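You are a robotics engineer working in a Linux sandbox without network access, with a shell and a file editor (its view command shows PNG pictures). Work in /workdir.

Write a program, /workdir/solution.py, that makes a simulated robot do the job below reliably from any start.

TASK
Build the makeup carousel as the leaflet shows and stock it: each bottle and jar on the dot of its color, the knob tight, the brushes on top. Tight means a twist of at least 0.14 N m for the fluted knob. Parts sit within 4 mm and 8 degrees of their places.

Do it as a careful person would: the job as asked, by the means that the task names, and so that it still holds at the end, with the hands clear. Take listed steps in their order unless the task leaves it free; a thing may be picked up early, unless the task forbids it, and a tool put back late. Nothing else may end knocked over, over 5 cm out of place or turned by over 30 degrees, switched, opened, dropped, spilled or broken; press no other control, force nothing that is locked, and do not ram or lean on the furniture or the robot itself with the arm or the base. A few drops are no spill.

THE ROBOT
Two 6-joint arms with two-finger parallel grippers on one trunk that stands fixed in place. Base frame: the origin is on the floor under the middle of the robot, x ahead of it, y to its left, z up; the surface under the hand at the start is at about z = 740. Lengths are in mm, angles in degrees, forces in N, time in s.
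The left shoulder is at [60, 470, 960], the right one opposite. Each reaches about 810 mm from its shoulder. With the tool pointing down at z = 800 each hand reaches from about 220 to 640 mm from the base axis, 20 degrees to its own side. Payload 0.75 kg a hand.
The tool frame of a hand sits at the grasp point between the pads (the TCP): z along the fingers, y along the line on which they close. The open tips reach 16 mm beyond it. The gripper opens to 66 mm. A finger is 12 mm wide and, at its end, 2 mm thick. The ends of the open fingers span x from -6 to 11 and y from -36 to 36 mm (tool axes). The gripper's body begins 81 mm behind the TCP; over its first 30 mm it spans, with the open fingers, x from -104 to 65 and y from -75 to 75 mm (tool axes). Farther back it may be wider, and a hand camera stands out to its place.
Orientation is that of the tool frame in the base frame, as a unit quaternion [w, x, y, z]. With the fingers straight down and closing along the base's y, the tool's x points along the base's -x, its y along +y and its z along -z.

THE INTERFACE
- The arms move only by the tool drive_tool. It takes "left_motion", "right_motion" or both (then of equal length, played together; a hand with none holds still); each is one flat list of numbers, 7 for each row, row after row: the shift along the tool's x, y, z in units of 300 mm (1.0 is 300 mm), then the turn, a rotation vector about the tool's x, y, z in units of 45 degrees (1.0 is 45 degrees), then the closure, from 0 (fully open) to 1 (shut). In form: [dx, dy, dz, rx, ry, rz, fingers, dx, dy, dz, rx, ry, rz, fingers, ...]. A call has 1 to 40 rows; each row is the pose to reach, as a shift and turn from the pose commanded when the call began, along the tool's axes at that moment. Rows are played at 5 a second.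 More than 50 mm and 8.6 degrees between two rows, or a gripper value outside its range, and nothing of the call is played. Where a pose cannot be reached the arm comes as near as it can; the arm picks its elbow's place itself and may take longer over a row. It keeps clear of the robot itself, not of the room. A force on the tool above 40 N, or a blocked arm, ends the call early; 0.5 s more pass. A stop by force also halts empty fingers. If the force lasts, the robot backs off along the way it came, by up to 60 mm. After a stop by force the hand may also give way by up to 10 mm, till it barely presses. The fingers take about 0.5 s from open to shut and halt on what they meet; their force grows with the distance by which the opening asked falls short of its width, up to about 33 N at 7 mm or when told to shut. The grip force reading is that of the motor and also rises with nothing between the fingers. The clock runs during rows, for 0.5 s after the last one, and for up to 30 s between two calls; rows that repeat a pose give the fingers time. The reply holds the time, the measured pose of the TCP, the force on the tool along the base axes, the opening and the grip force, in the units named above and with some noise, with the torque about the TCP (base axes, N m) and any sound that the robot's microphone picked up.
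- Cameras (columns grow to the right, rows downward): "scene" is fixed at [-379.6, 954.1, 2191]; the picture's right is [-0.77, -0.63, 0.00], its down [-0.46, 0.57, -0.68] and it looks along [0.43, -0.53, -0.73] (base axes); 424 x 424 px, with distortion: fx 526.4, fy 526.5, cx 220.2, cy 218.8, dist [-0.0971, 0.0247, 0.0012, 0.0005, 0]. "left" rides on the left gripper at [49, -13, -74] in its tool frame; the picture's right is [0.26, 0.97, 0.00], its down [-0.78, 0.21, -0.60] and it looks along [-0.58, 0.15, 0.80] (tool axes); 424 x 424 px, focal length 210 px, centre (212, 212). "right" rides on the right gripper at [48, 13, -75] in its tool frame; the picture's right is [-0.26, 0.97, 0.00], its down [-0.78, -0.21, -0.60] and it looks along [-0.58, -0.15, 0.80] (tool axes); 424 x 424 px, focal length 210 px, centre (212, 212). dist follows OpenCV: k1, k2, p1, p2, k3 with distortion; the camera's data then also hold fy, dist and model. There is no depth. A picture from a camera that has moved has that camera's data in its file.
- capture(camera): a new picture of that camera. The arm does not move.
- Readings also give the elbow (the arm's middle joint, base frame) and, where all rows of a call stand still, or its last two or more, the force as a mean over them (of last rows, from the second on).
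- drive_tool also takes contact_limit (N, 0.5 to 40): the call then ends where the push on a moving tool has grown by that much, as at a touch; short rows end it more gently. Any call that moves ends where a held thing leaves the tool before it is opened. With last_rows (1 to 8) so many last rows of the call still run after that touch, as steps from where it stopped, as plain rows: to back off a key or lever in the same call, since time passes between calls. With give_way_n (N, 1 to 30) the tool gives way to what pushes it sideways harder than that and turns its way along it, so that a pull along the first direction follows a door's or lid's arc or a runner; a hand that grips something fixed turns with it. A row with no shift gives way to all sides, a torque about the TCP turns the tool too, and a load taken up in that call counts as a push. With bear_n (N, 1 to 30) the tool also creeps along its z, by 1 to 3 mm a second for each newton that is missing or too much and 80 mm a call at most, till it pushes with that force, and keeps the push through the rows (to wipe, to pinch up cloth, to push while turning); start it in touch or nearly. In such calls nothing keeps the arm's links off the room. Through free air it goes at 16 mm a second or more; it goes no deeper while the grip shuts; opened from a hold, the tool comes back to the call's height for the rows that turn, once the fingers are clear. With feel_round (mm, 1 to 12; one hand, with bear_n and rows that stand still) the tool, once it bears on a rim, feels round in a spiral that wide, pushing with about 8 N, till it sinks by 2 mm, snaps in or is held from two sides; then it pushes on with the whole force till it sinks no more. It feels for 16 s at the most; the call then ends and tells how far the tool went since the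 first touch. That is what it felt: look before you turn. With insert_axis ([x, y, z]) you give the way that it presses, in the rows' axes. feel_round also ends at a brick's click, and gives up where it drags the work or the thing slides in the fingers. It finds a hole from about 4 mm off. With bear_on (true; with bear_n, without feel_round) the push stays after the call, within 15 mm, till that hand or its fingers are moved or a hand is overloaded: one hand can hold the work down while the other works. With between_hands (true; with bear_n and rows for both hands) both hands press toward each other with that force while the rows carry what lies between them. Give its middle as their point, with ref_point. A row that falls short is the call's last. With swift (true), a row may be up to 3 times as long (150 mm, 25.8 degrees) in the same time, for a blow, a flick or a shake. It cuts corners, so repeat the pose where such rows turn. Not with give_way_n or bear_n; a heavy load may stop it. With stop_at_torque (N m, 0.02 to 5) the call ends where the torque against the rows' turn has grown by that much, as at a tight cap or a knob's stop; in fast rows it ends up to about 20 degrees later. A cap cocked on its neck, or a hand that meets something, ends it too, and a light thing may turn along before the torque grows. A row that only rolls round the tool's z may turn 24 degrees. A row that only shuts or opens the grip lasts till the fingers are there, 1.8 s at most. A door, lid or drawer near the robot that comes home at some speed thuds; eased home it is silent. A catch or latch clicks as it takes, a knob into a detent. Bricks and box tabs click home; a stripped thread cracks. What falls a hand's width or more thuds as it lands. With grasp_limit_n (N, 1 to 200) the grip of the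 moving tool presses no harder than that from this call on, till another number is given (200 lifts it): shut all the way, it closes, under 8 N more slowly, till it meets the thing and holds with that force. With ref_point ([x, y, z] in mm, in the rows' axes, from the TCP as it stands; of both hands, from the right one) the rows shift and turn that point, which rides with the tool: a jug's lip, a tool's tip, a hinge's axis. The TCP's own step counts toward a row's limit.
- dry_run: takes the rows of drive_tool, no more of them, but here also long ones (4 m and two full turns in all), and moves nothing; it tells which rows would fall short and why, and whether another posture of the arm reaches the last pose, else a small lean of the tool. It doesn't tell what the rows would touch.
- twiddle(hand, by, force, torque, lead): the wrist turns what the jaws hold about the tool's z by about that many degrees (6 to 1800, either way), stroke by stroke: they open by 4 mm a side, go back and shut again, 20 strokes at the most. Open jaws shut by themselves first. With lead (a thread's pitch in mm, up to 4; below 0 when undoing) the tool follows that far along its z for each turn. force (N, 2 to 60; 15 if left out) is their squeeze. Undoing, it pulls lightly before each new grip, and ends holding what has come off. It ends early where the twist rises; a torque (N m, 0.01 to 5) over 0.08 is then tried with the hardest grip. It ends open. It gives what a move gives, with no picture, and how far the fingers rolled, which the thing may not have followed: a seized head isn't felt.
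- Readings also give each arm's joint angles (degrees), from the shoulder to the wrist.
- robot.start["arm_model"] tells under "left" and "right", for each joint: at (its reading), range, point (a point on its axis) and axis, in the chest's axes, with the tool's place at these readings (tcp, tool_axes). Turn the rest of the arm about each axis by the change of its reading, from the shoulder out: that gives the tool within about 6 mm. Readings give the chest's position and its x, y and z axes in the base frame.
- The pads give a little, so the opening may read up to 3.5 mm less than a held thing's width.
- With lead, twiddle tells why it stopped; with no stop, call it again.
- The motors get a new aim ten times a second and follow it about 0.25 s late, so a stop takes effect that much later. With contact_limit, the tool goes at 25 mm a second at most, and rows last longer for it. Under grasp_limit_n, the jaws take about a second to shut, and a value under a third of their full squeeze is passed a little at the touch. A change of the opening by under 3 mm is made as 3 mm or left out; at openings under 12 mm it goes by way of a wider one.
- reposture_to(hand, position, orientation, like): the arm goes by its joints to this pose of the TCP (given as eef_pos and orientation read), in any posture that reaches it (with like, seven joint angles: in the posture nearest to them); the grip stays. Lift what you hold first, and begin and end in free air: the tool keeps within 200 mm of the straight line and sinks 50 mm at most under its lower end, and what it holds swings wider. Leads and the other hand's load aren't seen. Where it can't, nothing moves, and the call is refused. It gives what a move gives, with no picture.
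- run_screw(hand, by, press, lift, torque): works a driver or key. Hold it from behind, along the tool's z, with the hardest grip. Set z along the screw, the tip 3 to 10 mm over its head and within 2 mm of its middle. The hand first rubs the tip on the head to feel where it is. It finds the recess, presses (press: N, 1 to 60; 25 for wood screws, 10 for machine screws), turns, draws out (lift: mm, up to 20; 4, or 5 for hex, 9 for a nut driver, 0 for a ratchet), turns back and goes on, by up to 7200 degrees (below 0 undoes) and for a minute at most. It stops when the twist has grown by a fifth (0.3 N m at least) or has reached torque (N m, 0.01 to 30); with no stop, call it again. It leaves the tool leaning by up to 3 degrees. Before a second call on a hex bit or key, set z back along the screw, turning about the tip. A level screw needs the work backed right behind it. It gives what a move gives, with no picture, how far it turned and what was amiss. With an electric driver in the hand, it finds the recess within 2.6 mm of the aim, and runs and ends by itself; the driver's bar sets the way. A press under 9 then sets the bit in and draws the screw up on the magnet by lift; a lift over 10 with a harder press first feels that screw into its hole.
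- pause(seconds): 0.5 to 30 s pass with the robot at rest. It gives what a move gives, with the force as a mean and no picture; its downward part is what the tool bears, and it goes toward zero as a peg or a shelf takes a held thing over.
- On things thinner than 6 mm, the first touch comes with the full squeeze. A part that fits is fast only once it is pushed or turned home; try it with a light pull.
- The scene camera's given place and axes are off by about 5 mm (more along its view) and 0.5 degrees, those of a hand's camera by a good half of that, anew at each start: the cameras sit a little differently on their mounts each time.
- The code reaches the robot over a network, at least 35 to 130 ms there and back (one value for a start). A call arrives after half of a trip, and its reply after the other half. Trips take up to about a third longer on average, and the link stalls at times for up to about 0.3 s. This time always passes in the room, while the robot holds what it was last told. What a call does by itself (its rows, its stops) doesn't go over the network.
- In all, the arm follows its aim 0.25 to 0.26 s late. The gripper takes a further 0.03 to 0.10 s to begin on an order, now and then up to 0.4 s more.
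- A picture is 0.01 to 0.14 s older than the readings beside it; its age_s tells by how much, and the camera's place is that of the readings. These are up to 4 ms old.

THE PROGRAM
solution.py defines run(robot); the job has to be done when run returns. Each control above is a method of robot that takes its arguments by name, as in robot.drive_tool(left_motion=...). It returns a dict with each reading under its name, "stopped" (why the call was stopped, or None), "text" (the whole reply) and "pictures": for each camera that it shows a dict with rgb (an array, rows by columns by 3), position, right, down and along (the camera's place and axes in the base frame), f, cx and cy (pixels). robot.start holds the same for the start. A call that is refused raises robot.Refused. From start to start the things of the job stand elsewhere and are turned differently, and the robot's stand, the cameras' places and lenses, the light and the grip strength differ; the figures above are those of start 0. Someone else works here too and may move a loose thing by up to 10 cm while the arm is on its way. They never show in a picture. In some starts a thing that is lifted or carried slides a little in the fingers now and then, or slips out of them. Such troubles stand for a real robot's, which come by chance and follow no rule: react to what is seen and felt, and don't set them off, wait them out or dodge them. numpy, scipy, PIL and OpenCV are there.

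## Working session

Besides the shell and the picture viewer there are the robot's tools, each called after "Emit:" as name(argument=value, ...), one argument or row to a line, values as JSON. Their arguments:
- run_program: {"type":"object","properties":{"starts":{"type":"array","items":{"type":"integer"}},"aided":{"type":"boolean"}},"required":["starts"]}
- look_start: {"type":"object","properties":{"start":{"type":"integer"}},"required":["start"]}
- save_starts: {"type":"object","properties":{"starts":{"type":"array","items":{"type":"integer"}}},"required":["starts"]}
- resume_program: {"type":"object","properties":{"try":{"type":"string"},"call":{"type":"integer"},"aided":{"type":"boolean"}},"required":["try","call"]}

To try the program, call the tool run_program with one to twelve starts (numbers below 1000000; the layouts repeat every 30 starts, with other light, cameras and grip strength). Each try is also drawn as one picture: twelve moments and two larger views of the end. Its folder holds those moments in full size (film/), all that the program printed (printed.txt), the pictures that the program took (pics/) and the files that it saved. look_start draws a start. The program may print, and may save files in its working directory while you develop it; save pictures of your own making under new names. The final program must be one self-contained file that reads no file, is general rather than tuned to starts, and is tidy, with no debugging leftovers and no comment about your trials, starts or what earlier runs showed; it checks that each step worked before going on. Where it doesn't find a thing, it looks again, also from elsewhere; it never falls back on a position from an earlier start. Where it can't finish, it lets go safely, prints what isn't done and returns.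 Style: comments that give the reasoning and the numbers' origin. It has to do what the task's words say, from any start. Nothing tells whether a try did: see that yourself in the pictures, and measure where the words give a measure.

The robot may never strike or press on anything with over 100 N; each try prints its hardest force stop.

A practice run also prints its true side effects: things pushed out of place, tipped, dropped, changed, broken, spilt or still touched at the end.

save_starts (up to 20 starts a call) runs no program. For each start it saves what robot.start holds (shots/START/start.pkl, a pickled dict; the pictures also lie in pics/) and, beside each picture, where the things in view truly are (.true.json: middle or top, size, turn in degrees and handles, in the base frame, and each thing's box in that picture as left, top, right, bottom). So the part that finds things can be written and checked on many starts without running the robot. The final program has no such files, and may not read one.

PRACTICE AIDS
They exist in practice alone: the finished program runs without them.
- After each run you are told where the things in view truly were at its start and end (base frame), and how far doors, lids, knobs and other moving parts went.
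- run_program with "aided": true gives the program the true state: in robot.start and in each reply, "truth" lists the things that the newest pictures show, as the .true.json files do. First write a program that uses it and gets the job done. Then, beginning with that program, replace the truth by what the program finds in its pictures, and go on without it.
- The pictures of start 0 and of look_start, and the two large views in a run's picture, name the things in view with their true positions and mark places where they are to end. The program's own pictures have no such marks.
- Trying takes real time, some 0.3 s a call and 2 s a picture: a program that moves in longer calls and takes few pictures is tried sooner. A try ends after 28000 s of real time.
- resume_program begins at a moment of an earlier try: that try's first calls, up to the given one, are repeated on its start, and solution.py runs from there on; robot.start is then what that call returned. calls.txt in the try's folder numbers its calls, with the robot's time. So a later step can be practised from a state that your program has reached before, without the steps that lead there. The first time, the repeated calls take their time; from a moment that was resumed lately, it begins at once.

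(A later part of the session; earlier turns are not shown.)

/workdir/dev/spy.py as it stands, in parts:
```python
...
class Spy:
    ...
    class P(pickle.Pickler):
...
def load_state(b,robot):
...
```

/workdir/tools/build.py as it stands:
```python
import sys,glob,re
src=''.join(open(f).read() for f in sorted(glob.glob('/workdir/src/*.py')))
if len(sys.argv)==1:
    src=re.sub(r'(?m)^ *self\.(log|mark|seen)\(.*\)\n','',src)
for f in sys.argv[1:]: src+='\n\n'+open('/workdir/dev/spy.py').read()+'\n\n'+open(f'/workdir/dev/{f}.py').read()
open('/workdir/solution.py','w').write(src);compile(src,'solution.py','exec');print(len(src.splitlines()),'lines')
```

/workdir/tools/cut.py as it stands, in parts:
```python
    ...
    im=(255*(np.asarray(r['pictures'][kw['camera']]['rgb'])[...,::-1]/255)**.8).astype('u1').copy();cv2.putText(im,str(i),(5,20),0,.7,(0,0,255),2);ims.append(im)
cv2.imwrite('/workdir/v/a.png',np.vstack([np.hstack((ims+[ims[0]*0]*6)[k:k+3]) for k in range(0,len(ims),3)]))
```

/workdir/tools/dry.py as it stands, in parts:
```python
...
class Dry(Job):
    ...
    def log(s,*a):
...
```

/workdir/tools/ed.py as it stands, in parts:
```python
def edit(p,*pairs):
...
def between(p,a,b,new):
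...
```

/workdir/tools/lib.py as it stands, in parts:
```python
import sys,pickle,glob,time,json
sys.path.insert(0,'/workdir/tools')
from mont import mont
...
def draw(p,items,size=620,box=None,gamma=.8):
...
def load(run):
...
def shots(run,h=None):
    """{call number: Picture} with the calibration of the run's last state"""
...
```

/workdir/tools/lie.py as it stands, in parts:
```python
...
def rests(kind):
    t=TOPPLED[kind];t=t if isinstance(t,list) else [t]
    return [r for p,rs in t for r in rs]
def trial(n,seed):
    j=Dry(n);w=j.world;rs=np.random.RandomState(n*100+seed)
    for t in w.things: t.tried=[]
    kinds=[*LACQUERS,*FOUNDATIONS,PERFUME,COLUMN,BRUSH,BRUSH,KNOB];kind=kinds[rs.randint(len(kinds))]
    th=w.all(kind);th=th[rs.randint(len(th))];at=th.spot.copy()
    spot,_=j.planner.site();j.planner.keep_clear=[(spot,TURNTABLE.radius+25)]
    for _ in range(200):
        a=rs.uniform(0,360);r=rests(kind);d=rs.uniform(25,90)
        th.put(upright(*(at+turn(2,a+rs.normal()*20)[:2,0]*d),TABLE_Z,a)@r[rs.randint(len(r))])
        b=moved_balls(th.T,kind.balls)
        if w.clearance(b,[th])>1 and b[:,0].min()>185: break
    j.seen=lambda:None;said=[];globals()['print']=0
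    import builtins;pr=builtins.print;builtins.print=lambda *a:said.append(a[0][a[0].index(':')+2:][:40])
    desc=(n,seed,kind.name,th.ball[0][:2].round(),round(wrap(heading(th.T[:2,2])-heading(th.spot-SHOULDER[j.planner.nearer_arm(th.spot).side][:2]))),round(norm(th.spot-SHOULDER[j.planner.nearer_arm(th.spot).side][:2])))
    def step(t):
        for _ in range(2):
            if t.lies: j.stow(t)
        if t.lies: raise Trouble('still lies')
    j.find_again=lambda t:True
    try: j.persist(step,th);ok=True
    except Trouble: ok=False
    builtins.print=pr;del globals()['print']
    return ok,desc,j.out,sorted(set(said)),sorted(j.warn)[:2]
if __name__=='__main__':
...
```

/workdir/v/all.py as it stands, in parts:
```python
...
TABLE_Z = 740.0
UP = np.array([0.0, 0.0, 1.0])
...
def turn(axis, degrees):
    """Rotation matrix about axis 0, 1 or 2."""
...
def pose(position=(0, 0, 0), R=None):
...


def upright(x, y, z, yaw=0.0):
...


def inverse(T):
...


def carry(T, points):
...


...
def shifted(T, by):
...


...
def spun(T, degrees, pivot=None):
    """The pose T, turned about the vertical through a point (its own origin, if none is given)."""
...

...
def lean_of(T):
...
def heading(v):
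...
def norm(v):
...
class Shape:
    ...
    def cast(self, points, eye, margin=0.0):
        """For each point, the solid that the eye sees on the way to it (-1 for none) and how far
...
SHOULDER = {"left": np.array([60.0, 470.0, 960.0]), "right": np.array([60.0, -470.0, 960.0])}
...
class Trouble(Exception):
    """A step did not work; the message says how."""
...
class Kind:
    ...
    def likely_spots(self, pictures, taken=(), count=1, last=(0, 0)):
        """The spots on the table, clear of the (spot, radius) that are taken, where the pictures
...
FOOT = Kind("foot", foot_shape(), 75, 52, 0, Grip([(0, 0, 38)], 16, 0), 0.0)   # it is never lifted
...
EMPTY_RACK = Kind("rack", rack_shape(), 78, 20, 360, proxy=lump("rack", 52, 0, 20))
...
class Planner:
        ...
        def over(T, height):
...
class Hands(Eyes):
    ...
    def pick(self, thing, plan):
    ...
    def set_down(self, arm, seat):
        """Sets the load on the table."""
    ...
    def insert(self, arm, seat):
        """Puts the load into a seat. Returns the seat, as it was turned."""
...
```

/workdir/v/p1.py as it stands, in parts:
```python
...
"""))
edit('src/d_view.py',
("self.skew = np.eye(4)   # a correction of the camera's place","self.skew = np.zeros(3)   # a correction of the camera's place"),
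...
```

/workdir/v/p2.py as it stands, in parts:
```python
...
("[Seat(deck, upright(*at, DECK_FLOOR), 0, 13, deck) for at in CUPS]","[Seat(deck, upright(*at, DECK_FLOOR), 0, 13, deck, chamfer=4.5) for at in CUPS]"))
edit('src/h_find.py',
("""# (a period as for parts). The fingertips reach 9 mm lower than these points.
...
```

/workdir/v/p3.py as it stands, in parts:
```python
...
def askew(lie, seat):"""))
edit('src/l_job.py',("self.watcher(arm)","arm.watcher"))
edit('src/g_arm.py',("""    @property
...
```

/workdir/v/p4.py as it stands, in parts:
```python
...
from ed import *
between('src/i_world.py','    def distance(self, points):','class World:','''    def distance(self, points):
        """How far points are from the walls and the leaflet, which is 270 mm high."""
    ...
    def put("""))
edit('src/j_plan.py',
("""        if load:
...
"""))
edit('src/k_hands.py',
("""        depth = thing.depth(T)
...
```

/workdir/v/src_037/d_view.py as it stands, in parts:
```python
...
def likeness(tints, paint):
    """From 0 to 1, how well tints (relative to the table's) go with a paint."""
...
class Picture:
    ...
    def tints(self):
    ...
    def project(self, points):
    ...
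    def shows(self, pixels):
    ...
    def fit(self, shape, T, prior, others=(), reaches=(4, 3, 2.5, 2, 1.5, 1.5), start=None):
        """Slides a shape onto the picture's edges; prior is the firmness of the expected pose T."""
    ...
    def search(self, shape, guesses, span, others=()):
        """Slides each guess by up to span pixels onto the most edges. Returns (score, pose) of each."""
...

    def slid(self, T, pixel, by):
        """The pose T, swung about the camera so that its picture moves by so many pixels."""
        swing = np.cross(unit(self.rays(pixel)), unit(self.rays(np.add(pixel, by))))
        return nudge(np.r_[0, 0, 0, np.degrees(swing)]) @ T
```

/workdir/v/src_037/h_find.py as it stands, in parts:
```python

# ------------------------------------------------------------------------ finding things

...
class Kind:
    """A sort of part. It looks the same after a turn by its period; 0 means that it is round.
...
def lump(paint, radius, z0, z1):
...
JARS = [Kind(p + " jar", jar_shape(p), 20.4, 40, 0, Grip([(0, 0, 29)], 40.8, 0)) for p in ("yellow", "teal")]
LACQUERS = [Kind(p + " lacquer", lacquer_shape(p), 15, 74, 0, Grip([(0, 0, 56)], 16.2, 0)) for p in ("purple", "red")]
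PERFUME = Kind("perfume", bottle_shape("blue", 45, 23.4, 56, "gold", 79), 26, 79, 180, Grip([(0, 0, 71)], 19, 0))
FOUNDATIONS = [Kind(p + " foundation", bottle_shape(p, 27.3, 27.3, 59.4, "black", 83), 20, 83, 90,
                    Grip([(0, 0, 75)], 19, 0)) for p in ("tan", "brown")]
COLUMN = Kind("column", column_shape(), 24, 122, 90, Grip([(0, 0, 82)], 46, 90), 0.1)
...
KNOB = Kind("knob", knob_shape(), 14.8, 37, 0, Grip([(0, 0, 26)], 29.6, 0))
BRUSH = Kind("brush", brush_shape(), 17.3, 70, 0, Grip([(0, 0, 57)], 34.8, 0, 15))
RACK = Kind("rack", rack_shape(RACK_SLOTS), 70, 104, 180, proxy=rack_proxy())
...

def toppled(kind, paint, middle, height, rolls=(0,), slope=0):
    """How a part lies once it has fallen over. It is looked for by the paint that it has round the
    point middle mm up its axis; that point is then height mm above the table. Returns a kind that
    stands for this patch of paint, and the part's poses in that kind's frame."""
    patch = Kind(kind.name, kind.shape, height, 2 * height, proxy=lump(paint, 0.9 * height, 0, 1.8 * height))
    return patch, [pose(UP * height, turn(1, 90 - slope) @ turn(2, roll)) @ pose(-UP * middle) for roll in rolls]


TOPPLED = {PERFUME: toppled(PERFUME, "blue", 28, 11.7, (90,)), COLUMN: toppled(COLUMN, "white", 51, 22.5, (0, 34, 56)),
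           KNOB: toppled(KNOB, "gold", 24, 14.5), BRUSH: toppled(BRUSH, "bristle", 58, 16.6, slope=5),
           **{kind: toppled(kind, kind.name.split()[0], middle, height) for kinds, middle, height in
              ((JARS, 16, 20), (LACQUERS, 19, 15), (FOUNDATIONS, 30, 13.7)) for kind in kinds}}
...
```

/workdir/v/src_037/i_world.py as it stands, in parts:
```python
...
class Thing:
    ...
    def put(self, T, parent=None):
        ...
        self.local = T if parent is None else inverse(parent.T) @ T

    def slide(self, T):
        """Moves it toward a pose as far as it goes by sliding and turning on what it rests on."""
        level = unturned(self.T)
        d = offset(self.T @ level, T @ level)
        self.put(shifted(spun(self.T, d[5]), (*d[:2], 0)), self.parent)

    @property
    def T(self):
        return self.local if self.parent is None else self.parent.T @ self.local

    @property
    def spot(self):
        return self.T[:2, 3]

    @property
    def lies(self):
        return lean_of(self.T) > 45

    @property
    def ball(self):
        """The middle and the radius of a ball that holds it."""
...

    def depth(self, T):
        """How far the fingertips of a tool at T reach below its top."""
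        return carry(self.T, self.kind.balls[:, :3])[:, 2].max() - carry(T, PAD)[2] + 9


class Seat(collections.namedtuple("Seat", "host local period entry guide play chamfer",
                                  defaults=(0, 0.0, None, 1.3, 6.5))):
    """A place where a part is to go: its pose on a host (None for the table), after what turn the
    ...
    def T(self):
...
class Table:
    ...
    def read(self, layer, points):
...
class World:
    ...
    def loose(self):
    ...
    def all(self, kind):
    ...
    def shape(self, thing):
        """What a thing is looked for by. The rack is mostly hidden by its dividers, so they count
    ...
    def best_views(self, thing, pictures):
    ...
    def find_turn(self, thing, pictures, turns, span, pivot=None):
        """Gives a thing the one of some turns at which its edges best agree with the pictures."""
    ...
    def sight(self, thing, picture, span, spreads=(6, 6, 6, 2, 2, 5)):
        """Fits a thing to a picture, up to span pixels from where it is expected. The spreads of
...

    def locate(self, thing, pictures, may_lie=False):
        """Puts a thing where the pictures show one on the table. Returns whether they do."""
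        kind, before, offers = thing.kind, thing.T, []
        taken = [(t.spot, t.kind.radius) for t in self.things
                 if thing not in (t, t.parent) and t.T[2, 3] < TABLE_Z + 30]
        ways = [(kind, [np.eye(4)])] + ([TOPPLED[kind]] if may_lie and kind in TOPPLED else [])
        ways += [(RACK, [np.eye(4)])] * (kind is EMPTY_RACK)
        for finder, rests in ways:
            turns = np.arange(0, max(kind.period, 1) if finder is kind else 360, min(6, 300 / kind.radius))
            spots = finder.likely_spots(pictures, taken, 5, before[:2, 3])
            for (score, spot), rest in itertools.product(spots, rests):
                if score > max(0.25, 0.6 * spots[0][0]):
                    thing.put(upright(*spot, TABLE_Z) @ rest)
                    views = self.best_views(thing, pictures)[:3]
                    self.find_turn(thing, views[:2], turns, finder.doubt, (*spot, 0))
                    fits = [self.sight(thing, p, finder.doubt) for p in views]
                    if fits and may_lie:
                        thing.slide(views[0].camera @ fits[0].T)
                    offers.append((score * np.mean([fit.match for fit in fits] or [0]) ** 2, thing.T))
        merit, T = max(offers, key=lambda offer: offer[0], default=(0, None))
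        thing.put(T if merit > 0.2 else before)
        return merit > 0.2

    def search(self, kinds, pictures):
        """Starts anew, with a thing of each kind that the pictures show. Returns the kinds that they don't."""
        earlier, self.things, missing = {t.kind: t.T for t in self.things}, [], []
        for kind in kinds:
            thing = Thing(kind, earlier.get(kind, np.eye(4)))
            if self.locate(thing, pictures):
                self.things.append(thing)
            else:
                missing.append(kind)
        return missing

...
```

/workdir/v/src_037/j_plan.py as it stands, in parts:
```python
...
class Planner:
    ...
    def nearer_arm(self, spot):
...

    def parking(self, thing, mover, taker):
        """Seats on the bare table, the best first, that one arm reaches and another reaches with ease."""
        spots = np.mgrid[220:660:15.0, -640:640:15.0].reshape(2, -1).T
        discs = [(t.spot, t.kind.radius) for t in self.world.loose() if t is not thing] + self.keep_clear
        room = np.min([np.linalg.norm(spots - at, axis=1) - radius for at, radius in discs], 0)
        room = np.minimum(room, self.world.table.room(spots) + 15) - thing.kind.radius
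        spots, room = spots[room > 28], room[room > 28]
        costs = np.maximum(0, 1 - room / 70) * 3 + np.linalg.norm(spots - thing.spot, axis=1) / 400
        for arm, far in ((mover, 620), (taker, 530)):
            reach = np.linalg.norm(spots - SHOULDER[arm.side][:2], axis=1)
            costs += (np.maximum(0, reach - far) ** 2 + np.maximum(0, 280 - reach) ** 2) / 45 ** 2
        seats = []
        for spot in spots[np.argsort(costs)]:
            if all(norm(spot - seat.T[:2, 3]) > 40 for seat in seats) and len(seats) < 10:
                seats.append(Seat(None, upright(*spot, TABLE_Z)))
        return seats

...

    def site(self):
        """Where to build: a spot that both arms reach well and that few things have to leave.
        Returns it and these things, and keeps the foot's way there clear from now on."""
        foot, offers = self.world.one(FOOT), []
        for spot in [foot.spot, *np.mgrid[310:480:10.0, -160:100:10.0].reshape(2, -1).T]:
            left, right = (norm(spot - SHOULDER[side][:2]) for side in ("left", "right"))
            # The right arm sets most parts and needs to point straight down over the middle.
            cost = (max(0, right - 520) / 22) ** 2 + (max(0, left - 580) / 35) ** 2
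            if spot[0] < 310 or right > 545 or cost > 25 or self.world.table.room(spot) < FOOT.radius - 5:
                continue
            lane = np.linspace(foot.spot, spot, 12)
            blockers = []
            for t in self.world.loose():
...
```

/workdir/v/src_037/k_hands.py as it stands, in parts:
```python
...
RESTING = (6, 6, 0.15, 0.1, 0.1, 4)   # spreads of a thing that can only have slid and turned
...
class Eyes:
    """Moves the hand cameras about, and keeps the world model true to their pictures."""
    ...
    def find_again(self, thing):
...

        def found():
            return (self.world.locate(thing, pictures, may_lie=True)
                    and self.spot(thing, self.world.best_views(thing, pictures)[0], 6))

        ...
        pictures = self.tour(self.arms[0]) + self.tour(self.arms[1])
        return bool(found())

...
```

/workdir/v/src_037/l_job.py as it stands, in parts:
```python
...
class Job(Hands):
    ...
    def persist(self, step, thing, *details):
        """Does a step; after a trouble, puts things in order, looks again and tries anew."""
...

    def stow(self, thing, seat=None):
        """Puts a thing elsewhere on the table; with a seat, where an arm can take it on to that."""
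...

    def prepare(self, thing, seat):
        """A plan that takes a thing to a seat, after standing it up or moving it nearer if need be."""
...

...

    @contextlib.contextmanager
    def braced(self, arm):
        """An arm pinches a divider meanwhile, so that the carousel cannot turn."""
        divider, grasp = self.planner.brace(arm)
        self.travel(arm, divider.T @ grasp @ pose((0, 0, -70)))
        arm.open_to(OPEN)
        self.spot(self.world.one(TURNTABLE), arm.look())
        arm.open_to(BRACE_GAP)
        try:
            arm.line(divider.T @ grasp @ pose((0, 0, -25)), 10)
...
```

```bash
cd /workdir && python3 - <<'EOF'
import sys;sys.path.insert(0,'tools')
from ed import *
between('src/j_plan.py','    def parking(self','    def site(self','''    def parking(self, thing, mover, taker, avoid=()):
        """Seats on the bare table, the best first, that one arm reaches and another reaches with ease."""
        spots = np.mgrid[220:660:15.0, -640:640:15.0].reshape(2, -1).T
        discs = [t.disc for t in self.world.loose() if t is not thing] + [*self.keep_clear, *avoid]
        room = np.min([np.linalg.norm(spots - at, axis=1) - radius for at, radius in discs], 0)
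        room = np.minimum(room, self.world.table.room(spots) + 15) - thing.kind.radius
        spots, room = spots[room > 28], room[room > 28]
        costs = np.maximum(0, 1 - room / 70) * 3 + np.linalg.norm(spots - thing.spot, axis=1) / 400
        for arm, far in ((mover, 620), (taker, 530)):
            reach = np.linalg.norm(spots - SHOULDER[arm.side][:2], axis=1)
            costs += (np.maximum(0, reach - far) ** 2 + np.maximum(0, 280 - reach) ** 2) / 45 ** 2
        seats = []
        for spot in spots[np.argsort(costs)]:
            if all(norm(spot - seat.T[:2, 3]) > 40 for seat in seats) and len(seats) < 10:
                seats.append(Seat(None, upright(*spot, TABLE_Z)))
        return seats

    def stowage(self, thing, seat=None, avoid=()):
        """A plan and a parking place, off the discs to avoid, where a thing then stands; or None.
        With a seat, an arm has to be able to take it on from there to that."""
        mover = self.nearer_arm(thing.spot)
        for taker in self.arms[::-1] if seat else [mover]:
            for parking in self.parking(thing, mover, taker, avoid):
                plan = self.plan(thing, parking)
                with thing.supposed(parking.T):
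                    if plan and (not seat or self.plan(thing, seat)):
                        return plan, parking
        return None

    def relaying(self, thing):
        """Like stowage, for a toppled thing that cannot be stood up from where it is: it is laid
        down in the open, with its foot pointing away from an arm or across that arm's way."""
        mover, middle = self.nearer_arm(thing.spot), thing.ball[0] * (1, 1, 0)
        for parking, across in itertools.product(self.parking(thing, mover, mover), (90, -90, 180)):
            at = parking.T[:3, 3] * (1, 1, 0)
            across += heading(at - SHOULDER[mover.side]) - heading(thing.T[:2, 2])
            parking = Seat(None, shifted(spun(thing.T, across, middle), at - middle), 360)
            plan = self.plan(thing, parking)
            with thing.supposed(parking.T):
                if plan and self.stowage(thing):
                    return plan, parking
        return None

''')
edit('src/i_world.py',('''    def slide(self, T):''','''    @contextlib.contextmanager
    def supposed(self, T):
        """For planning ahead: meanwhile it is taken to be at T."""
        before = self.parent, self.local
        self.put(T)
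        yield
        self.parent, self.local = before

    def slide(self, T):'''),
('''    def depth(self, T):''','''    @property
    def disc(self):
        """The middle and the radius of the patch of table that it takes up."""
        middle, radius = self.ball
        return middle[:2], radius if self.lies else self.kind.radius

    def depth(self, T):'''))
between('src/l_job.py','    def stow(self','    def prepare(self','''    def stow(self, thing, seat=None, avoid=()):
        """Puts a thing elsewhere on the table; with a seat, where an arm can take it on to that."""
        way = self.planner.stowage(thing, seat, avoid) or (thing.lies and self.planner.relaying(thing))
        if not way:
            self.make_room(thing)
            raise Trouble("there was no way to move the " + thing.name)
        plan, parking = way
        self.log("stow", thing.name, plan.arm.side, round(plan.cost, 1), parking.T[:2, 3], round(180 - lean_of(plan.grasp)))
        self.pick(thing, plan)
        self.set_down(plan.arm, parking)

    def make_room(self, thing):
        """Takes away the neighbour that hems a thing in the most: the nearer and taller, the more."""
        middle, avoid = thing.disc[0], [(thing.disc[0], 85)]   # the hand is 160 mm wide
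        others = [t for t in self.world.loose() if t is not thing and t.kind not in (FOOT, EMPTY_RACK)]
        for other in sorted(others, key=lambda t: norm(t.spot - middle) - t.kind.radius - t.kind.height / 2)[:3]:
            if self.planner.stowage(other, None, avoid):
                return self.persist(self.stow, other, None, avoid)

''')
edit('tools/lie.py',("j.seen=lambda:None;","j.seen=lambda:tb.append([f.name for f in traceback.extract_tb(sys.exc_info()[2])][2:]);tb=[];"),("sorted(j.warn)[:2]","sorted(j.warn)[:2]+(tb[-1] if not ok else [])"))
EOF
cd tools; (timeout 570 python3 lie.py 0 3 > ../v/l0.txt 2>&1 &  timeout 570 python3 lie.py 1 3 > ../v/l1.txt 2>&1; wait); cat ../v/l0.txt ../v/l1.txt | cut -c1-220
```

```text
False 4 0 brown foundation [601. -92.] -49 632 >dec:r0 >lac:r0 >lac:r0 >lac:r0 ['there was no way to move the brown found'] ['stow'] 6
False 6 2 knob [572.  29.] 83 674 >dec:r0 >tur:l0 >tur:l0 >tur:l0 ['there was no way to move the knob.'] ['stow'] 8
False 8 0 brown foundation [ 538. -341.] -82 487 >jar:r0 >fou:r0 >fou:r0 >fou:r0 ['there was no way to move the brown found'] ['stow'] 14
False 10 1 brown foundation [ 232. -194.] 104 333 >per:r0 >lac:r0 >per:r0 >per:r0 ['there was no way to move the brown found'] ['stow'] 15
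False 10 2 brush [246. 406.] -176 231 >tur:l0 >bru:l0 >bru:l0 >bru:l0 ['there was no way to move the brush.'] ['stow'] 6
False 12 0 brown foundation [406. -26.] 81 554 >lac:r0 >col:l0 >rin:r0 >jar:r0 ['there was no way to move the brown found'] ['stow'] 19
False 12 2 tan foundation [ 495. -430.] -25 399 >per:r0 >jar:r0 >per:r0 >per:r0 ['there was no way to move the tan foundat'] ['stow'] 10
False 16 1 brown foundation [ 514. -102.] -30 548 >jar:r0 >dec:r1 >lac:r0 >rin:r0 ['there was no way to move the brown found'] ['stow'] 6
False 18 1 perfume [ 660. -253.] 54 614 >dec:r0 >lac:r0 >lac:r0 >lac:r0 ['there was no way to move the perfume.'] ['stow'] 7
False 24 0 brush [245. 155.] -58 346 >col:l0 >jar:l0 >bru:l0 >tur:l0 ['there was no way to move the brush.'] ['stow'] 16
False 24 2 purple lacquer [ 533. -291.] 108 516 >dec:r0 >dec:r0 >dec:r0 >dec:r0 ['there was no way to move the purple lacq'] ['stow'] 85
34 of 45
False 1 0 knob [221.  30.] -50 456 >lac:l0 >fou:r0 >bru:l0 >bru:l0 ['there was no way to move the knob.'] ['stow'] 15
False 1 2 purple lacquer [ 221. -207.] 92 307 >per:r0 >fou:r0 >fou:r0 >jar:r0 ['there was no way to move the purple lacq'] ['stow'] 16
False 5 0 brush [223. 468.] 89 159 >bru:l0 >bru:l0 >tur:l0 >bru:l0 ['there was no way to move the brush.'] ['stow'] 12
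False 9 2 tan foundation [ 454. -361.] 27 372 >jar:r1 >lac:r0 >lac:r0 >lac:r0 ['there was no way to move the tan foundat'] ['stow'] 10
False 13 2 red lacquer [249.  18.] -28 457 >fou:l0 >rin:r0 >kno:l0 >kno:l0 ['there was no way to move the red lacquer'] ['stow'] 11
False 15 1 brown foundation [ 486. -382.] -50 407 >lac:r0 >jar:r0 >fou:r0 >fou:r0 ['there was no way to move the brown found'] ['stow'] 13
False 17 0 column [211. 253.] 151 316 >fou:l0 >bru:l1 >kno:l0 >bru:l0 ['there was no way to move the column.'] ['stow'] 11
False 21 0 brown foundation [ 477. -361.] -30 394 >lac:r0 >fou:r0 >fou:r0 >fou:r0 ['there was no way to move the brown found'] ['stow'] 11
False 25 0 perfume [ 227. -404.] -170 219 >kno:r0 >kno:r0 >kno:r0 >kno:r0 ['there was no way to move the perfume.'] ['stow'] 7
36 of 45
```

```bash
cd /workdir && python3 - <<'EOF'
import sys;sys.path.insert(0,'tools')
from ed import *
between('src/h_find.py','TOPPLED = {','# -------','''TOPPLED = {PERFUME: [toppled(PERFUME, "blue", 28, 11.7, (90,)), toppled(PERFUME, "blue", 28, 22.5)],
           COLUMN: [toppled(COLUMN, "white", 51, 22.5, (0, 34, 56))],
           KNOB: [toppled(KNOB, "gold", 24, 14.5)],
           BRUSH: [toppled(BRUSH, "bristle", 58, 16.6, slope=5)],
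           **{kind: [toppled(kind, kind.name.split()[0], middle, height)] for kinds, middle, height in
              ((JARS, 16, 20), (LACQUERS, 19, 15), (FOUNDATIONS, 30, 13.7)) for kind in kinds}}


''')
edit('src/i_world.py',('''ways = [(kind, [np.eye(4)])] + ([TOPPLED[kind]] if may_lie and kind in TOPPLED else [])''','''ways = [(kind, [np.eye(4)])] + TOPPLED.get(kind, []) * may_lie'''))
edit('src/k_hands.py',('''            return (self.world.locate(thing, pictures, may_lie=True)
                    and self.spot(thing, self.world.best_views(thing, pictures)[0], 6))''','''            return (self.world.locate(thing, pictures, may_lie=True)
                    and any(self.spot(thing, p, 6) for p in self.world.best_views(thing, pictures)[:1]))'''),("return bool(found())","return found()"))
edit('tools/lie.py',("t=t if isinstance(t,list) else [t]","pass"))
EOF
cat > v/f1.py <<'EOF'
import sys;sys.path.insert(0,'/workdir/tools')
from lib import *
Eyes.log=lambda s,*a:None
ims=[]
for run,a,b,name in [('037_start3',330,341,'perfume'),('037_start21',166,177,'perfume'),('037_start12',235,244,'perfume'),('037_start12',264,272,'perfume'),('037_start12',65,74,'column'),('037_start0',267,276,'perfume')]:
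    L=load(run);key=max((k for k in L['states'] if L['states'][k][0]<=a),key=lambda k:L['states'][k][0]);h=load_state(L['states'][key][1],None)
    S=shots(run,h);P=[S[i] for i in sorted(S) if a<i<=b];t=[t for t in h.world.things if t.name==name][0];t.put(upright(*t.spot,740))
    for k in range(2,len(P)+1):
        t0=time.time();ok=h.world.locate(t,P[:k],True);p=h.world.best_views(t,P[:k])[0];f=h.world.sight(t,p,6,RESTING)
        print(run,k,ok,t.ball[0],round(heading(t.T[:2,2])),round(f.match,2),[round(h.world.sight(t,p,6,RESTING).match,2) for p in P[:k]],round(time.time()-t0))
    ims.append(draw(p,[(t.kind.shape,f.T)],400))
cv2.imwrite('/workdir/v/a.png',np.vstack([np.hstack(ims[:3]),np.hstack(ims[3:])]))
EOF
python3 v/f1.py
```

```text
037_start3 2 True [ 410.27 -472.29  762.5 ] 168 0.98 [0.98, 0.66] 8
037_start3 3 True [ 411.6  -472.62  762.5 ] 168 0.98 [0.98, 0.67, 0.96] 6
037_start21 2 True [390.53 -85.69 762.5 ] -102 0.88 [0.88, 0.79] 11
037_start21 3 True [389.32 -83.28 762.5 ] -103 0.72 [0.88, 0.78, 0.72] 8
037_start12 2 True [ 378.   -387.06  751.7 ] 179 0.61 [0.61, 0.81] 5
037_start12 2 True [ 385.24 -370.73  751.7 ] 91 0.67 [0.97, 0.67] 8
037_start12 2 True [286.87 -50.51 762.5 ] -41 0.67 [0.67, 0.7] 7
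037_start0 2 True [ 441.89 -573.95  751.7 ] -37 0.77 [0.74, 0.77] 9
```

View /workdir/v/a.png

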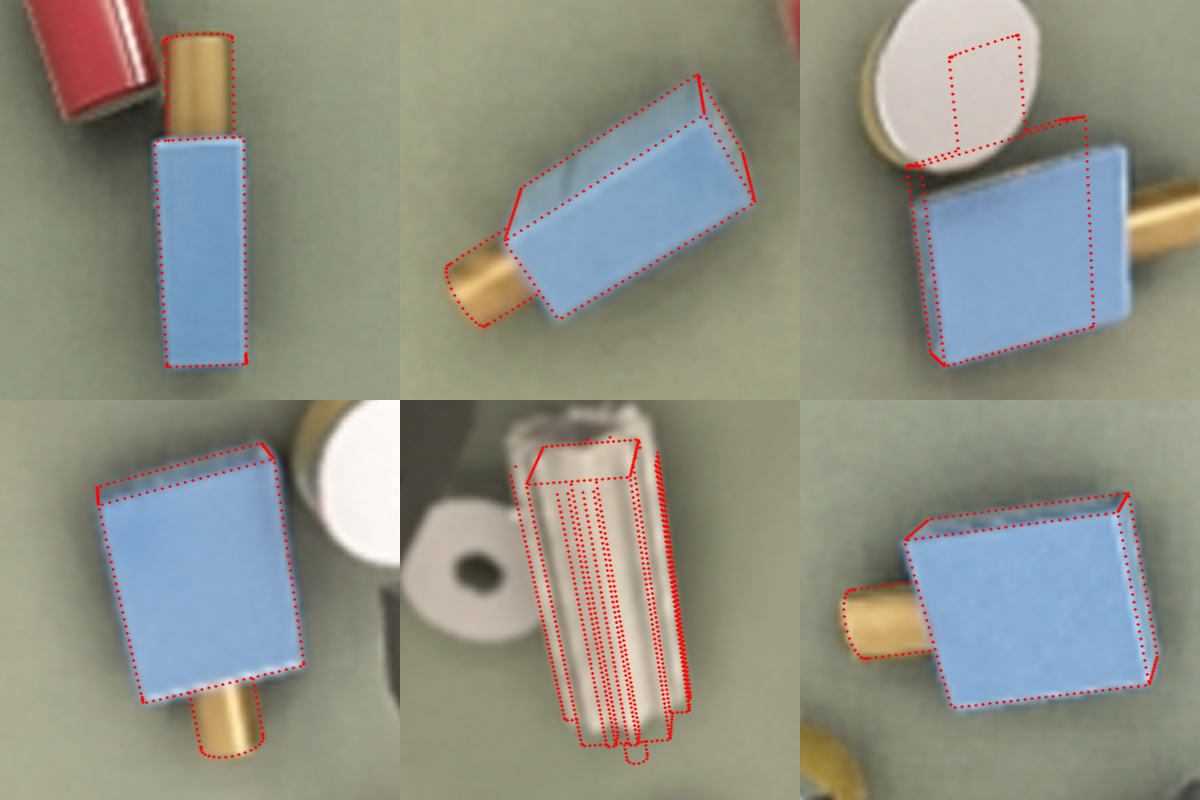

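```bash
cd /workdir && python3 - <<'EOF'
import sys;sys.path.insert(0,'tools')
from ed import *
between('src/h_find.py','def toppled(','# -------','''QUARTERS = [upright(0, 0, 0, yaw) for yaw in range(0, 360, 90)]


def toppled(kind, paint, middles, height, rolls=(0,), slope=0):
    """How a part lies once it has fallen over. It is looked for by the paint that it has round a
    point, one of middles mm up its axis, which is then height mm above the table. Returns a kind
    that stands for this patch of paint, and the part's poses in that kind's frame."""
    patch = Kind(kind.name, kind.shape, height, 2 * height, proxy=lump(paint, 0.9 * height, 0, 1.8 * height))
    return patch, [quarter @ pose(UP * height, turn(1, 90 - slope) @ turn(2, roll)) @ pose(-UP * middle)
                   for quarter, roll, middle in itertools.product(QUARTERS, rolls, middles)]


TOPPLED = {PERFUME: [toppled(PERFUME, "blue", [28], 11.7, [90]), toppled(PERFUME, "blue", [28], 22.5)],
           COLUMN: [toppled(COLUMN, "white", [36, 66], 22.5, [0, 34, 56])],
           KNOB: [toppled(KNOB, "gold", [24], 14.5)],
           BRUSH: [toppled(BRUSH, "bristle", [58], 16.6, slope=5)],
           **{kind: [toppled(kind, kind.name.split()[0], [middle], height)] for kinds, middle, height in
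              ((JARS, 16, 20), (LACQUERS, 19, 15), (FOUNDATIONS, 30, 13.7)) for kind in kinds}}


''')
edit('src/i_world.py',("ways += [(RACK, [np.eye(4)])] * (kind is EMPTY_RACK)","ways += [(RACK, QUARTERS)] * (kind is EMPTY_RACK)"),("if finder is kind else 360,","if finder is kind else 90,"),
("taken = [(t.spot, t.kind.radius) for t","taken = [(t.disc[0], t.kind.radius) for t"))
EOF
python3 v/f1.py
```

```text
037_start3 2 True [ 412.37 -473.76  762.5 ] 168 0.98 [0.98, 0.66] 8
037_start3 3 True [ 412.36 -473.75  762.5 ] 168 0.98 [0.98, 0.66, 0.96] 8
037_start21 2 True [390.11 -86.37 762.5 ] -102 0.89 [0.89, 0.79] 11
037_start21 3 True [390.11 -86.37 762.5 ] -102 0.73 [0.89, 0.79, 0.73] 9
037_start12 2 True [ 369.66 -393.16  751.7 ] 179 0.63 [0.63, 0.81] 7
037_start12 2 True [ 385.38 -370.57  751.7 ] 90 0.67 [0.96, 0.67] 10
037_start12 2 True [275.83 -37.29 762.5 ] -42 0.66 [0.66, 0.64] 15
037_start0 2 True [ 424.98 -560.98  751.7 ] 143 0.82 [0.8, 0.82] 12
```

View /workdir/v/a.png

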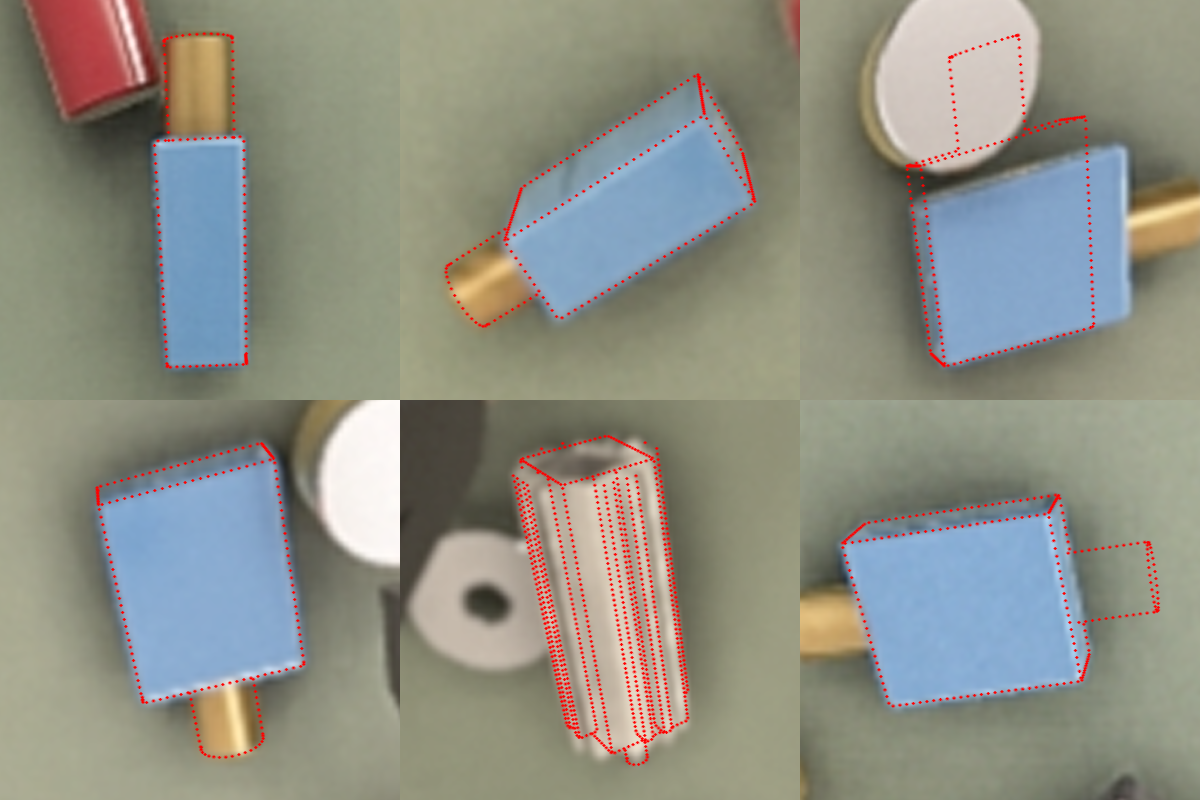

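```bash
cd /workdir && python3 - <<'EOF'
import sys;sys.path.insert(0,'tools')
from ed import *
edit('src/d_view.py',('''    def slid(self, T, pixel, by):''','''    def paint_match(self, shape, T, height):
        """From 0 to 1, how well the colours along a solid part's axis go with its paints."""
        points = np.outer(np.linspace(0.1, 0.95, 18) * height, UP)
        pixels = np.rint(self.project(carry(T, points))).astype(int)
        paints = [shape.solids[k][0] for k in shape.cast(points, inverse(T)[:3, 3])[0]]
        alike = [likeness(self.tints[v, u], paint) for (u, v), paint in zip(pixels, paints)
                 if paint and self.shows(np.array([u, v]))]
        return np.mean(alike or [0.5])

    def slid(self, T, pixel, by):'''))
between('src/i_world.py','    def locate(','    def search(self, kinds','''    def locate(self, thing, pictures, may_lie=False):
        """Puts a thing where the pictures show one on the table. Returns whether they do."""
        kind, before, offers = thing.kind, thing.T, []
        taken = [(t.disc[0], t.kind.radius) for t in self.things
                 if thing not in (t, t.parent) and t.T[2, 3] < TABLE_Z + 30]
        ways = [(kind, [np.eye(4)])] + TOPPLED.get(kind, []) * may_lie + [(RACK, QUARTERS)] * (kind is EMPTY_RACK)
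        for finder, rests in ways:
            turns = np.arange(0, max(kind.period, 1) if finder is kind else 90, min(6, 300 / kind.radius))
            spots = finder.likely_spots(pictures, taken, 5, before[:2, 3])
            for (score, spot), rest in itertools.product(spots, rests):
                if score > max(0.25, 0.6 * spots[0][0]):
                    thing.put(upright(*spot, TABLE_Z) @ rest)
                    views = self.best_views(thing, pictures)[:3]
                    self.find_turn(thing, views[:2], turns, finder.doubt, (*spot, 0))
                    fits = [self.sight(thing, p, finder.doubt) for p in views]
                    merit = score * np.mean([fit.match for fit in fits] or [0]) ** 2
                    if merit > 0.2 and may_lie:
                        thing.slide(views[0].camera @ fits[0].T)
                        if kind in TOPPLED:   # its edges alone hardly tell one end from the other
                            merit += np.mean([p.paint_match(kind.shape, fit.T, kind.height) for p, fit in zip(views, fits)])
                    offers.append((merit, thing.T))
        merit, T = max(offers, key=lambda offer: offer[0], default=(0, None))
        thing.put(T if merit > 0.2 else before)
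        return merit > 0.2

''')
s=open('v/f1.py').read().replace("('037_start0',267,276,'perfume')]","('037_start0',267,276,'perfume'),('037_start0',97,106,'red lacquer'),('037_start21',115,124,'knob'),('037_start21',524,533,'tan foundation'),('037_start0',64,75,'knob'),('037_start8',162,170,'column'),('037_start0',319,327,'brown foundation')]").replace("range(2,len(P)+1)","[2]").replace("ims[:3]),np.hstack(ims[3:])","ims[:4]),np.hstack(ims[4:8]),np.hstack(ims[8:])").replace("f.T)],400","f.T)],280").replace("round(time","round(p.paint_match(t.kind.shape,f.T,t.kind.height),2),round(time")
open('v/f1.py','w').write(s)
EOF
python3 v/f1.py
```

```text
037_start3 2 True [ 412.37 -473.76  762.5 ] 168 0.98 [0.98, 0.66] 0.96 8
037_start21 2 True [390.11 -86.37 762.5 ] -102 0.89 [0.89, 0.79] 0.81 12
037_start12 2 True [ 385.21 -370.94  751.7 ] 90 0.68 [0.68, 0.61] 0.88 8
037_start12 2 True [ 385.38 -370.57  751.7 ] 90 0.67 [0.96, 0.67] 0.9 10
037_start12 2 True [275.83 -37.29 762.5 ] -42 0.66 [0.66, 0.64] 0.96 15
037_start0 2 True [ 441.89 -573.95  751.7 ] -37 0.77 [0.74, 0.77] 0.98 10
037_start0 2 True [ 426.62 -416.2   755.  ] -72 0.78 [0.7, 0.78] 0.75 4
037_start21 2 True [342.25 -35.5  754.5 ] 162 0.92 [0.92, 0.0] 0.72 3
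037_start21 2 True [ 344.73 -287.57  753.7 ] -132 0.91 [0.91, 0.89] 0.86 5
037_start0 2 True [ 558.13 -135.33  754.5 ] 155 0.39 [0.39, 0.0] 1.0 3
037_start8 2 True [397.95 145.39 801.  ] 0 0.82 [0.82] 0.91 14
037_start0 2 True [ 229.85 -403.28  781.5 ] 0 0.9 [0.9] 0.56 2
```

View /workdir/v/a.png

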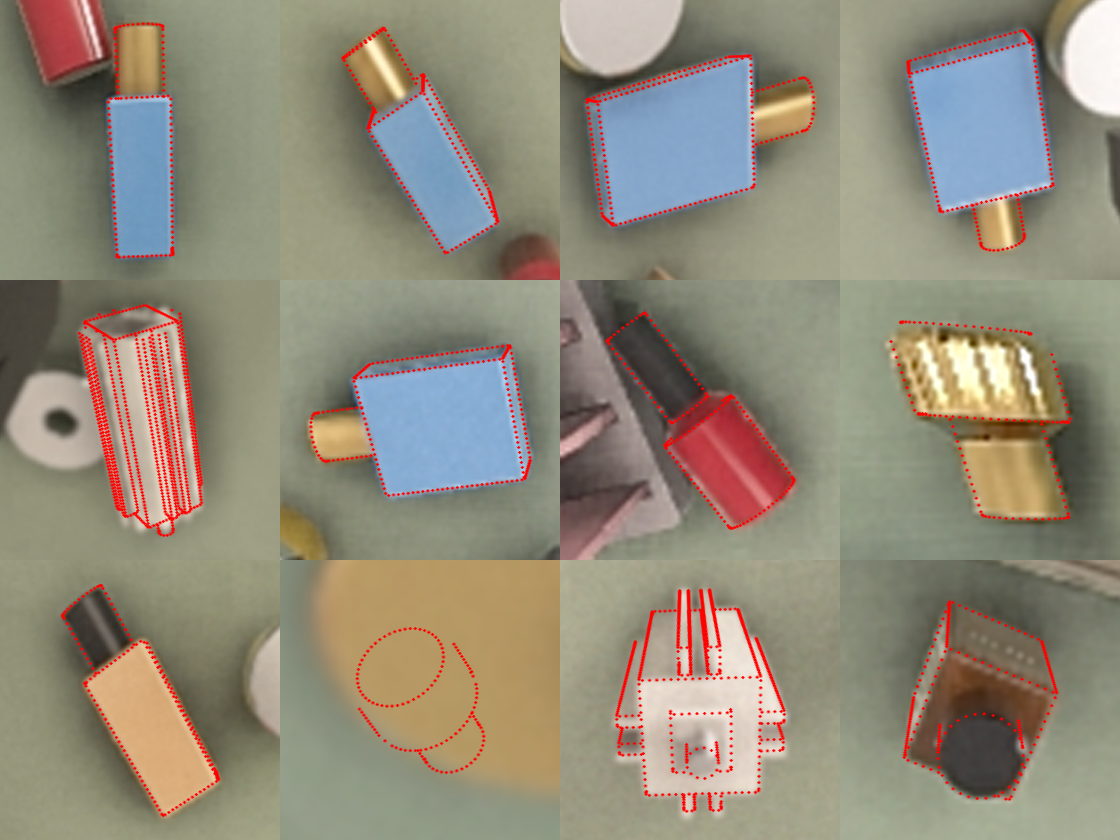

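```bash
cd /workdir && python3 - <<'EOF'
import sys;sys.path.insert(0,'tools')
from ed import *
between('src/i_world.py','                    merit = score * np.mean(','    def search(self, kinds','''                    merit = score * np.mean([fit.match for fit in fits] or [0]) ** 2
                    if merit < 0.2:
                        continue
                    if may_lie:
                        thing.slide(views[0].camera @ fits[0].T)
                    if may_lie and kind in TOPPLED:   # its edges alone hardly tell one end from the other
                        merit *= np.mean([p.paint_match(kind.shape, f.T, kind.height) for p, f in zip(views, fits)])
                    offers.append((merit, thing.T))
        thing.put(max(offers, key=lambda offer: offer[0], default=(0, before))[1])
        return bool(offers)

''')
EOF
python3 v/f1.py; python3 tools/build.py; cd tools; python3 dry.py 25 3 | cut -c1-400
```

```text
037_start3 2 True [ 412.37 -473.76  762.5 ] 168 0.98 [0.98, 0.66] 0.96 8
037_start21 2 True [390.11 -86.37 762.5 ] -102 0.89 [0.89, 0.79] 0.81 12
037_start12 2 True [ 385.21 -370.94  751.7 ] 90 0.68 [0.68, 0.61] 0.88 8
037_start12 2 True [ 385.38 -370.57  751.7 ] 90 0.67 [0.96, 0.67] 0.9 10
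037_start12 2 True [275.83 -37.29 762.5 ] -42 0.66 [0.66, 0.64] 0.96 15
037_start0 2 True [ 441.89 -573.95  751.7 ] -37 0.77 [0.74, 0.77] 0.98 11
037_start0 2 True [ 426.62 -416.2   755.  ] -72 0.78 [0.7, 0.78] 0.75 4
037_start21 2 True [342.25 -35.5  754.5 ] 162 0.92 [0.92, 0.0] 0.72 3
037_start21 2 True [ 344.73 -287.57  753.7 ] -132 0.91 [0.91, 0.89] 0.86 5
037_start0 2 True [ 558.13 -135.33  754.5 ] 155 0.39 [0.39, 0.0] 1.0 3
037_start8 2 True [397.95 145.39 801.  ] 0 0.82 [0.82] 0.91 14
037_start0 2 True [ 229.85 -403.28  781.5 ] 0 0.9 [0.9] 0.56 2
2533 lines
25 [573, 522] >lac:r0 >lac:r0 >fou:r0 >fou:r0 rin:r2 tur:l0 jar:r0 jar:r1 lac:r0 lac:r0 per:r0 fou:r0 fou:r0 col:l0 div:r3 [282 0.80] div:r3 [282 0.80] div:r1 [281 0.80] div:r1 [230 0.93] dec:r0 kno:r0 bru:l2 bru:l2 bru:l1 bru:l0 3150 27  
3 [573, 522] >jar:r0 >jar:r0 >fou:r0 rin:r2 tur:l0 jar:r1 jar:r1 lac:r0 lac:r0 per:r0 fou:r0 fou:r0 col:l1 div:r3 [282 0.80] div:r3 [281 0.80] div:r1 [283 0.79] div:r0 [282 0.80] dec:r0 kno:r0 bru:l1 bru:l0 bru:l0 bru:l0 3351 29  
```

Emit:
run_program(
  starts=[55,33],
  aided=false,
)

```text
start 55: the program ran to its end; ended at 1729 s after 1012 calls; force stops 0; side effects: none; picture: runs/038_start55/film.png
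truly, at the start (base frame, mm): carousel foot middle [450.0, 112.0, 766.0], turned -99.0 degrees; glide ring middle [267.0, 64.0, 746.0], turned 59.0 degrees; big turntable middle [404.0, 418.0, 759.0], turned 9.0 degrees; nail lacquer middle [389.0, -158.0, 777.0], turned -52.0 degrees; nail lacquer middle [396.0, -77.0, 777.0], turned -125.0 degrees; balm jar middle [439.0, -413.0, 760.0], turned -60.0 degrees; balm jar middle [422.0, -216.0, 760.0], turned -85.0 degrees; foundation bottle middle [225.0, -78.0, 781.0], turned 158.0 degrees; foundation bottle middle [311.0, -121.0, 781.0], turned -47.0 degrees; perfume bottle middle [290.0, -386.0, 779.0], turned -122.0 degrees; grooved column middle [286.0, 166.0, 801.0], turned 61.0 degrees; divider middle [568.0, -310.0, 794.0], turned -23.0 degrees; divider middle [557.0, -336.0, 794.0], turned 157.0 degrees; divider middle [546.0, -362.0, 794.0], turned -23.0 degrees; divider middle [536.0, -388.0, 794.0], turned 157.0 degrees; top deck middle [566.0, -82.0, 750.0], turned -79.0 degrees
truly, at the end (base frame, mm): big turntable middle [344.0, -25.0, 785.0], turned -110.0 degrees; nail lacquer middle [263.0, -34.0, 808.0], turned -148.0 degrees; nail lacquer middle [285.0, -80.0, 808.0], turned 169.0 degrees; balm jar middle [354.0, -105.0, 791.0], turned 98.0 degrees; balm jar middle [400.0, -84.0, 791.0], turned 163.0 degrees; perfume bottle middle [310.0, 45.0, 810.0], turned 71.0 degrees; grooved column middle [344.0, -24.0, 832.0], turned 159.0 degrees; divider middle [365.0, 34.0, 821.0], turned 70.0 degrees; divider middle [287.0, -4.0, 821.0], turned 161.0 degrees; divider middle [322.0, -83.0, 821.0], turned -110.0 degrees; top deck middle [344.0, -24.0, 883.0], turned -112.0 degrees; kabuki brush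 middle [324.0, 21.0, 914.0], turned 99.0 degrees; kabuki brush middle [299.0, -43.0, 914.0], turned -37.0 degrees; kabuki brush middle [364.0, -69.0, 914.0], turned -1.0 degrees; kabuki brush middle [388.0, -5.0, 914.0], turned 5.0 degrees; fluted knob middle [344.0, -24.0, 897.0], turned -103.0 degrees
Try 1 with the foot: the foot is not where it was.
The carousel is built and stocked.

start 33: the program ran to its end; ended at 1711 s after 1011 calls; force stops 0; side effects: none; picture: runs/038_start33/film.png
truly, at the start (base frame, mm): carousel foot middle [396.0, 32.0, 766.0], turned -87.0 degrees; glide ring middle [212.0, -146.0, 746.0], turned -68.0 degrees; big turntable middle [439.0, 253.0, 759.0], turned -1.0 degrees; nail lacquer middle [423.0, -485.0, 777.0], turned 162.0 degrees; nail lacquer middle [385.0, -288.0, 777.0], turned -174.0 degrees; balm jar middle [352.0, -118.0, 760.0], turned 167.0 degrees; balm jar middle [247.0, -40.0, 760.0], turned 152.0 degrees; foundation bottle middle [428.0, -92.0, 781.0], turned 103.0 degrees; foundation bottle middle [388.0, -197.0, 781.0], turned -57.0 degrees; perfume bottle middle [516.0, -491.0, 779.0], turned 14.0 degrees; grooved column middle [209.0, 247.0, 801.0], turned -108.0 degrees; divider middle [582.0, -317.0, 794.0], turned -32.0 degrees; divider middle [567.0, -340.0, 794.0], turned 148.0 degrees; divider middle [552.0, -364.0, 794.0], turned -32.0 degrees; divider middle [537.0, -388.0, 794.0], turned 148.0 degrees; top deck middle [565.0, -159.0, 750.0], turned 67.0 degrees
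truly, at the end (base frame, mm): big turntable middle [352.0, -29.0, 785.0], turned -111.0 degrees; nail lacquer middle [272.0, -37.0, 808.0], turned 107.0 degrees; nail lacquer middle [292.0, -84.0, 808.0], turned 100.0 degrees; balm jar middle [360.0, -109.0, 791.0], turned -92.0 degrees; balm jar middle [407.0, -89.0, 791.0], turned -161.0 degrees; foundation bottle middle [411.0, 26.0, 812.0], turned -112.0 degrees; perfume bottle middle [319.0, 41.0, 810.0], turned 70.0 degrees; divider middle [374.0, 28.0, 821.0], turned 70.0 degrees; divider middle [296.0, -7.0, 821.0], turned 160.0 degrees; divider middle [330.0, -86.0, 821.0], turned -111.0 degrees; top deck middle [352.0, -29.0, 883.0], turned 156.0 degrees; kabuki brush middle [308.0, -47.0, 914.0], turned 64.0 degrees; kabuki brush middle [335.0, 17.0, 914.0], turned 32.0 degrees; kabuki brush middle [370.0, -74.0, 914.0], turned -137.0 degrees; kabuki brush middle [398.0, -11.0, 914.0], turned 78.0 degrees; fluted knob middle [352.0, -29.0, 897.0], turned -167.0 degrees
The carousel is built and stocked.
```

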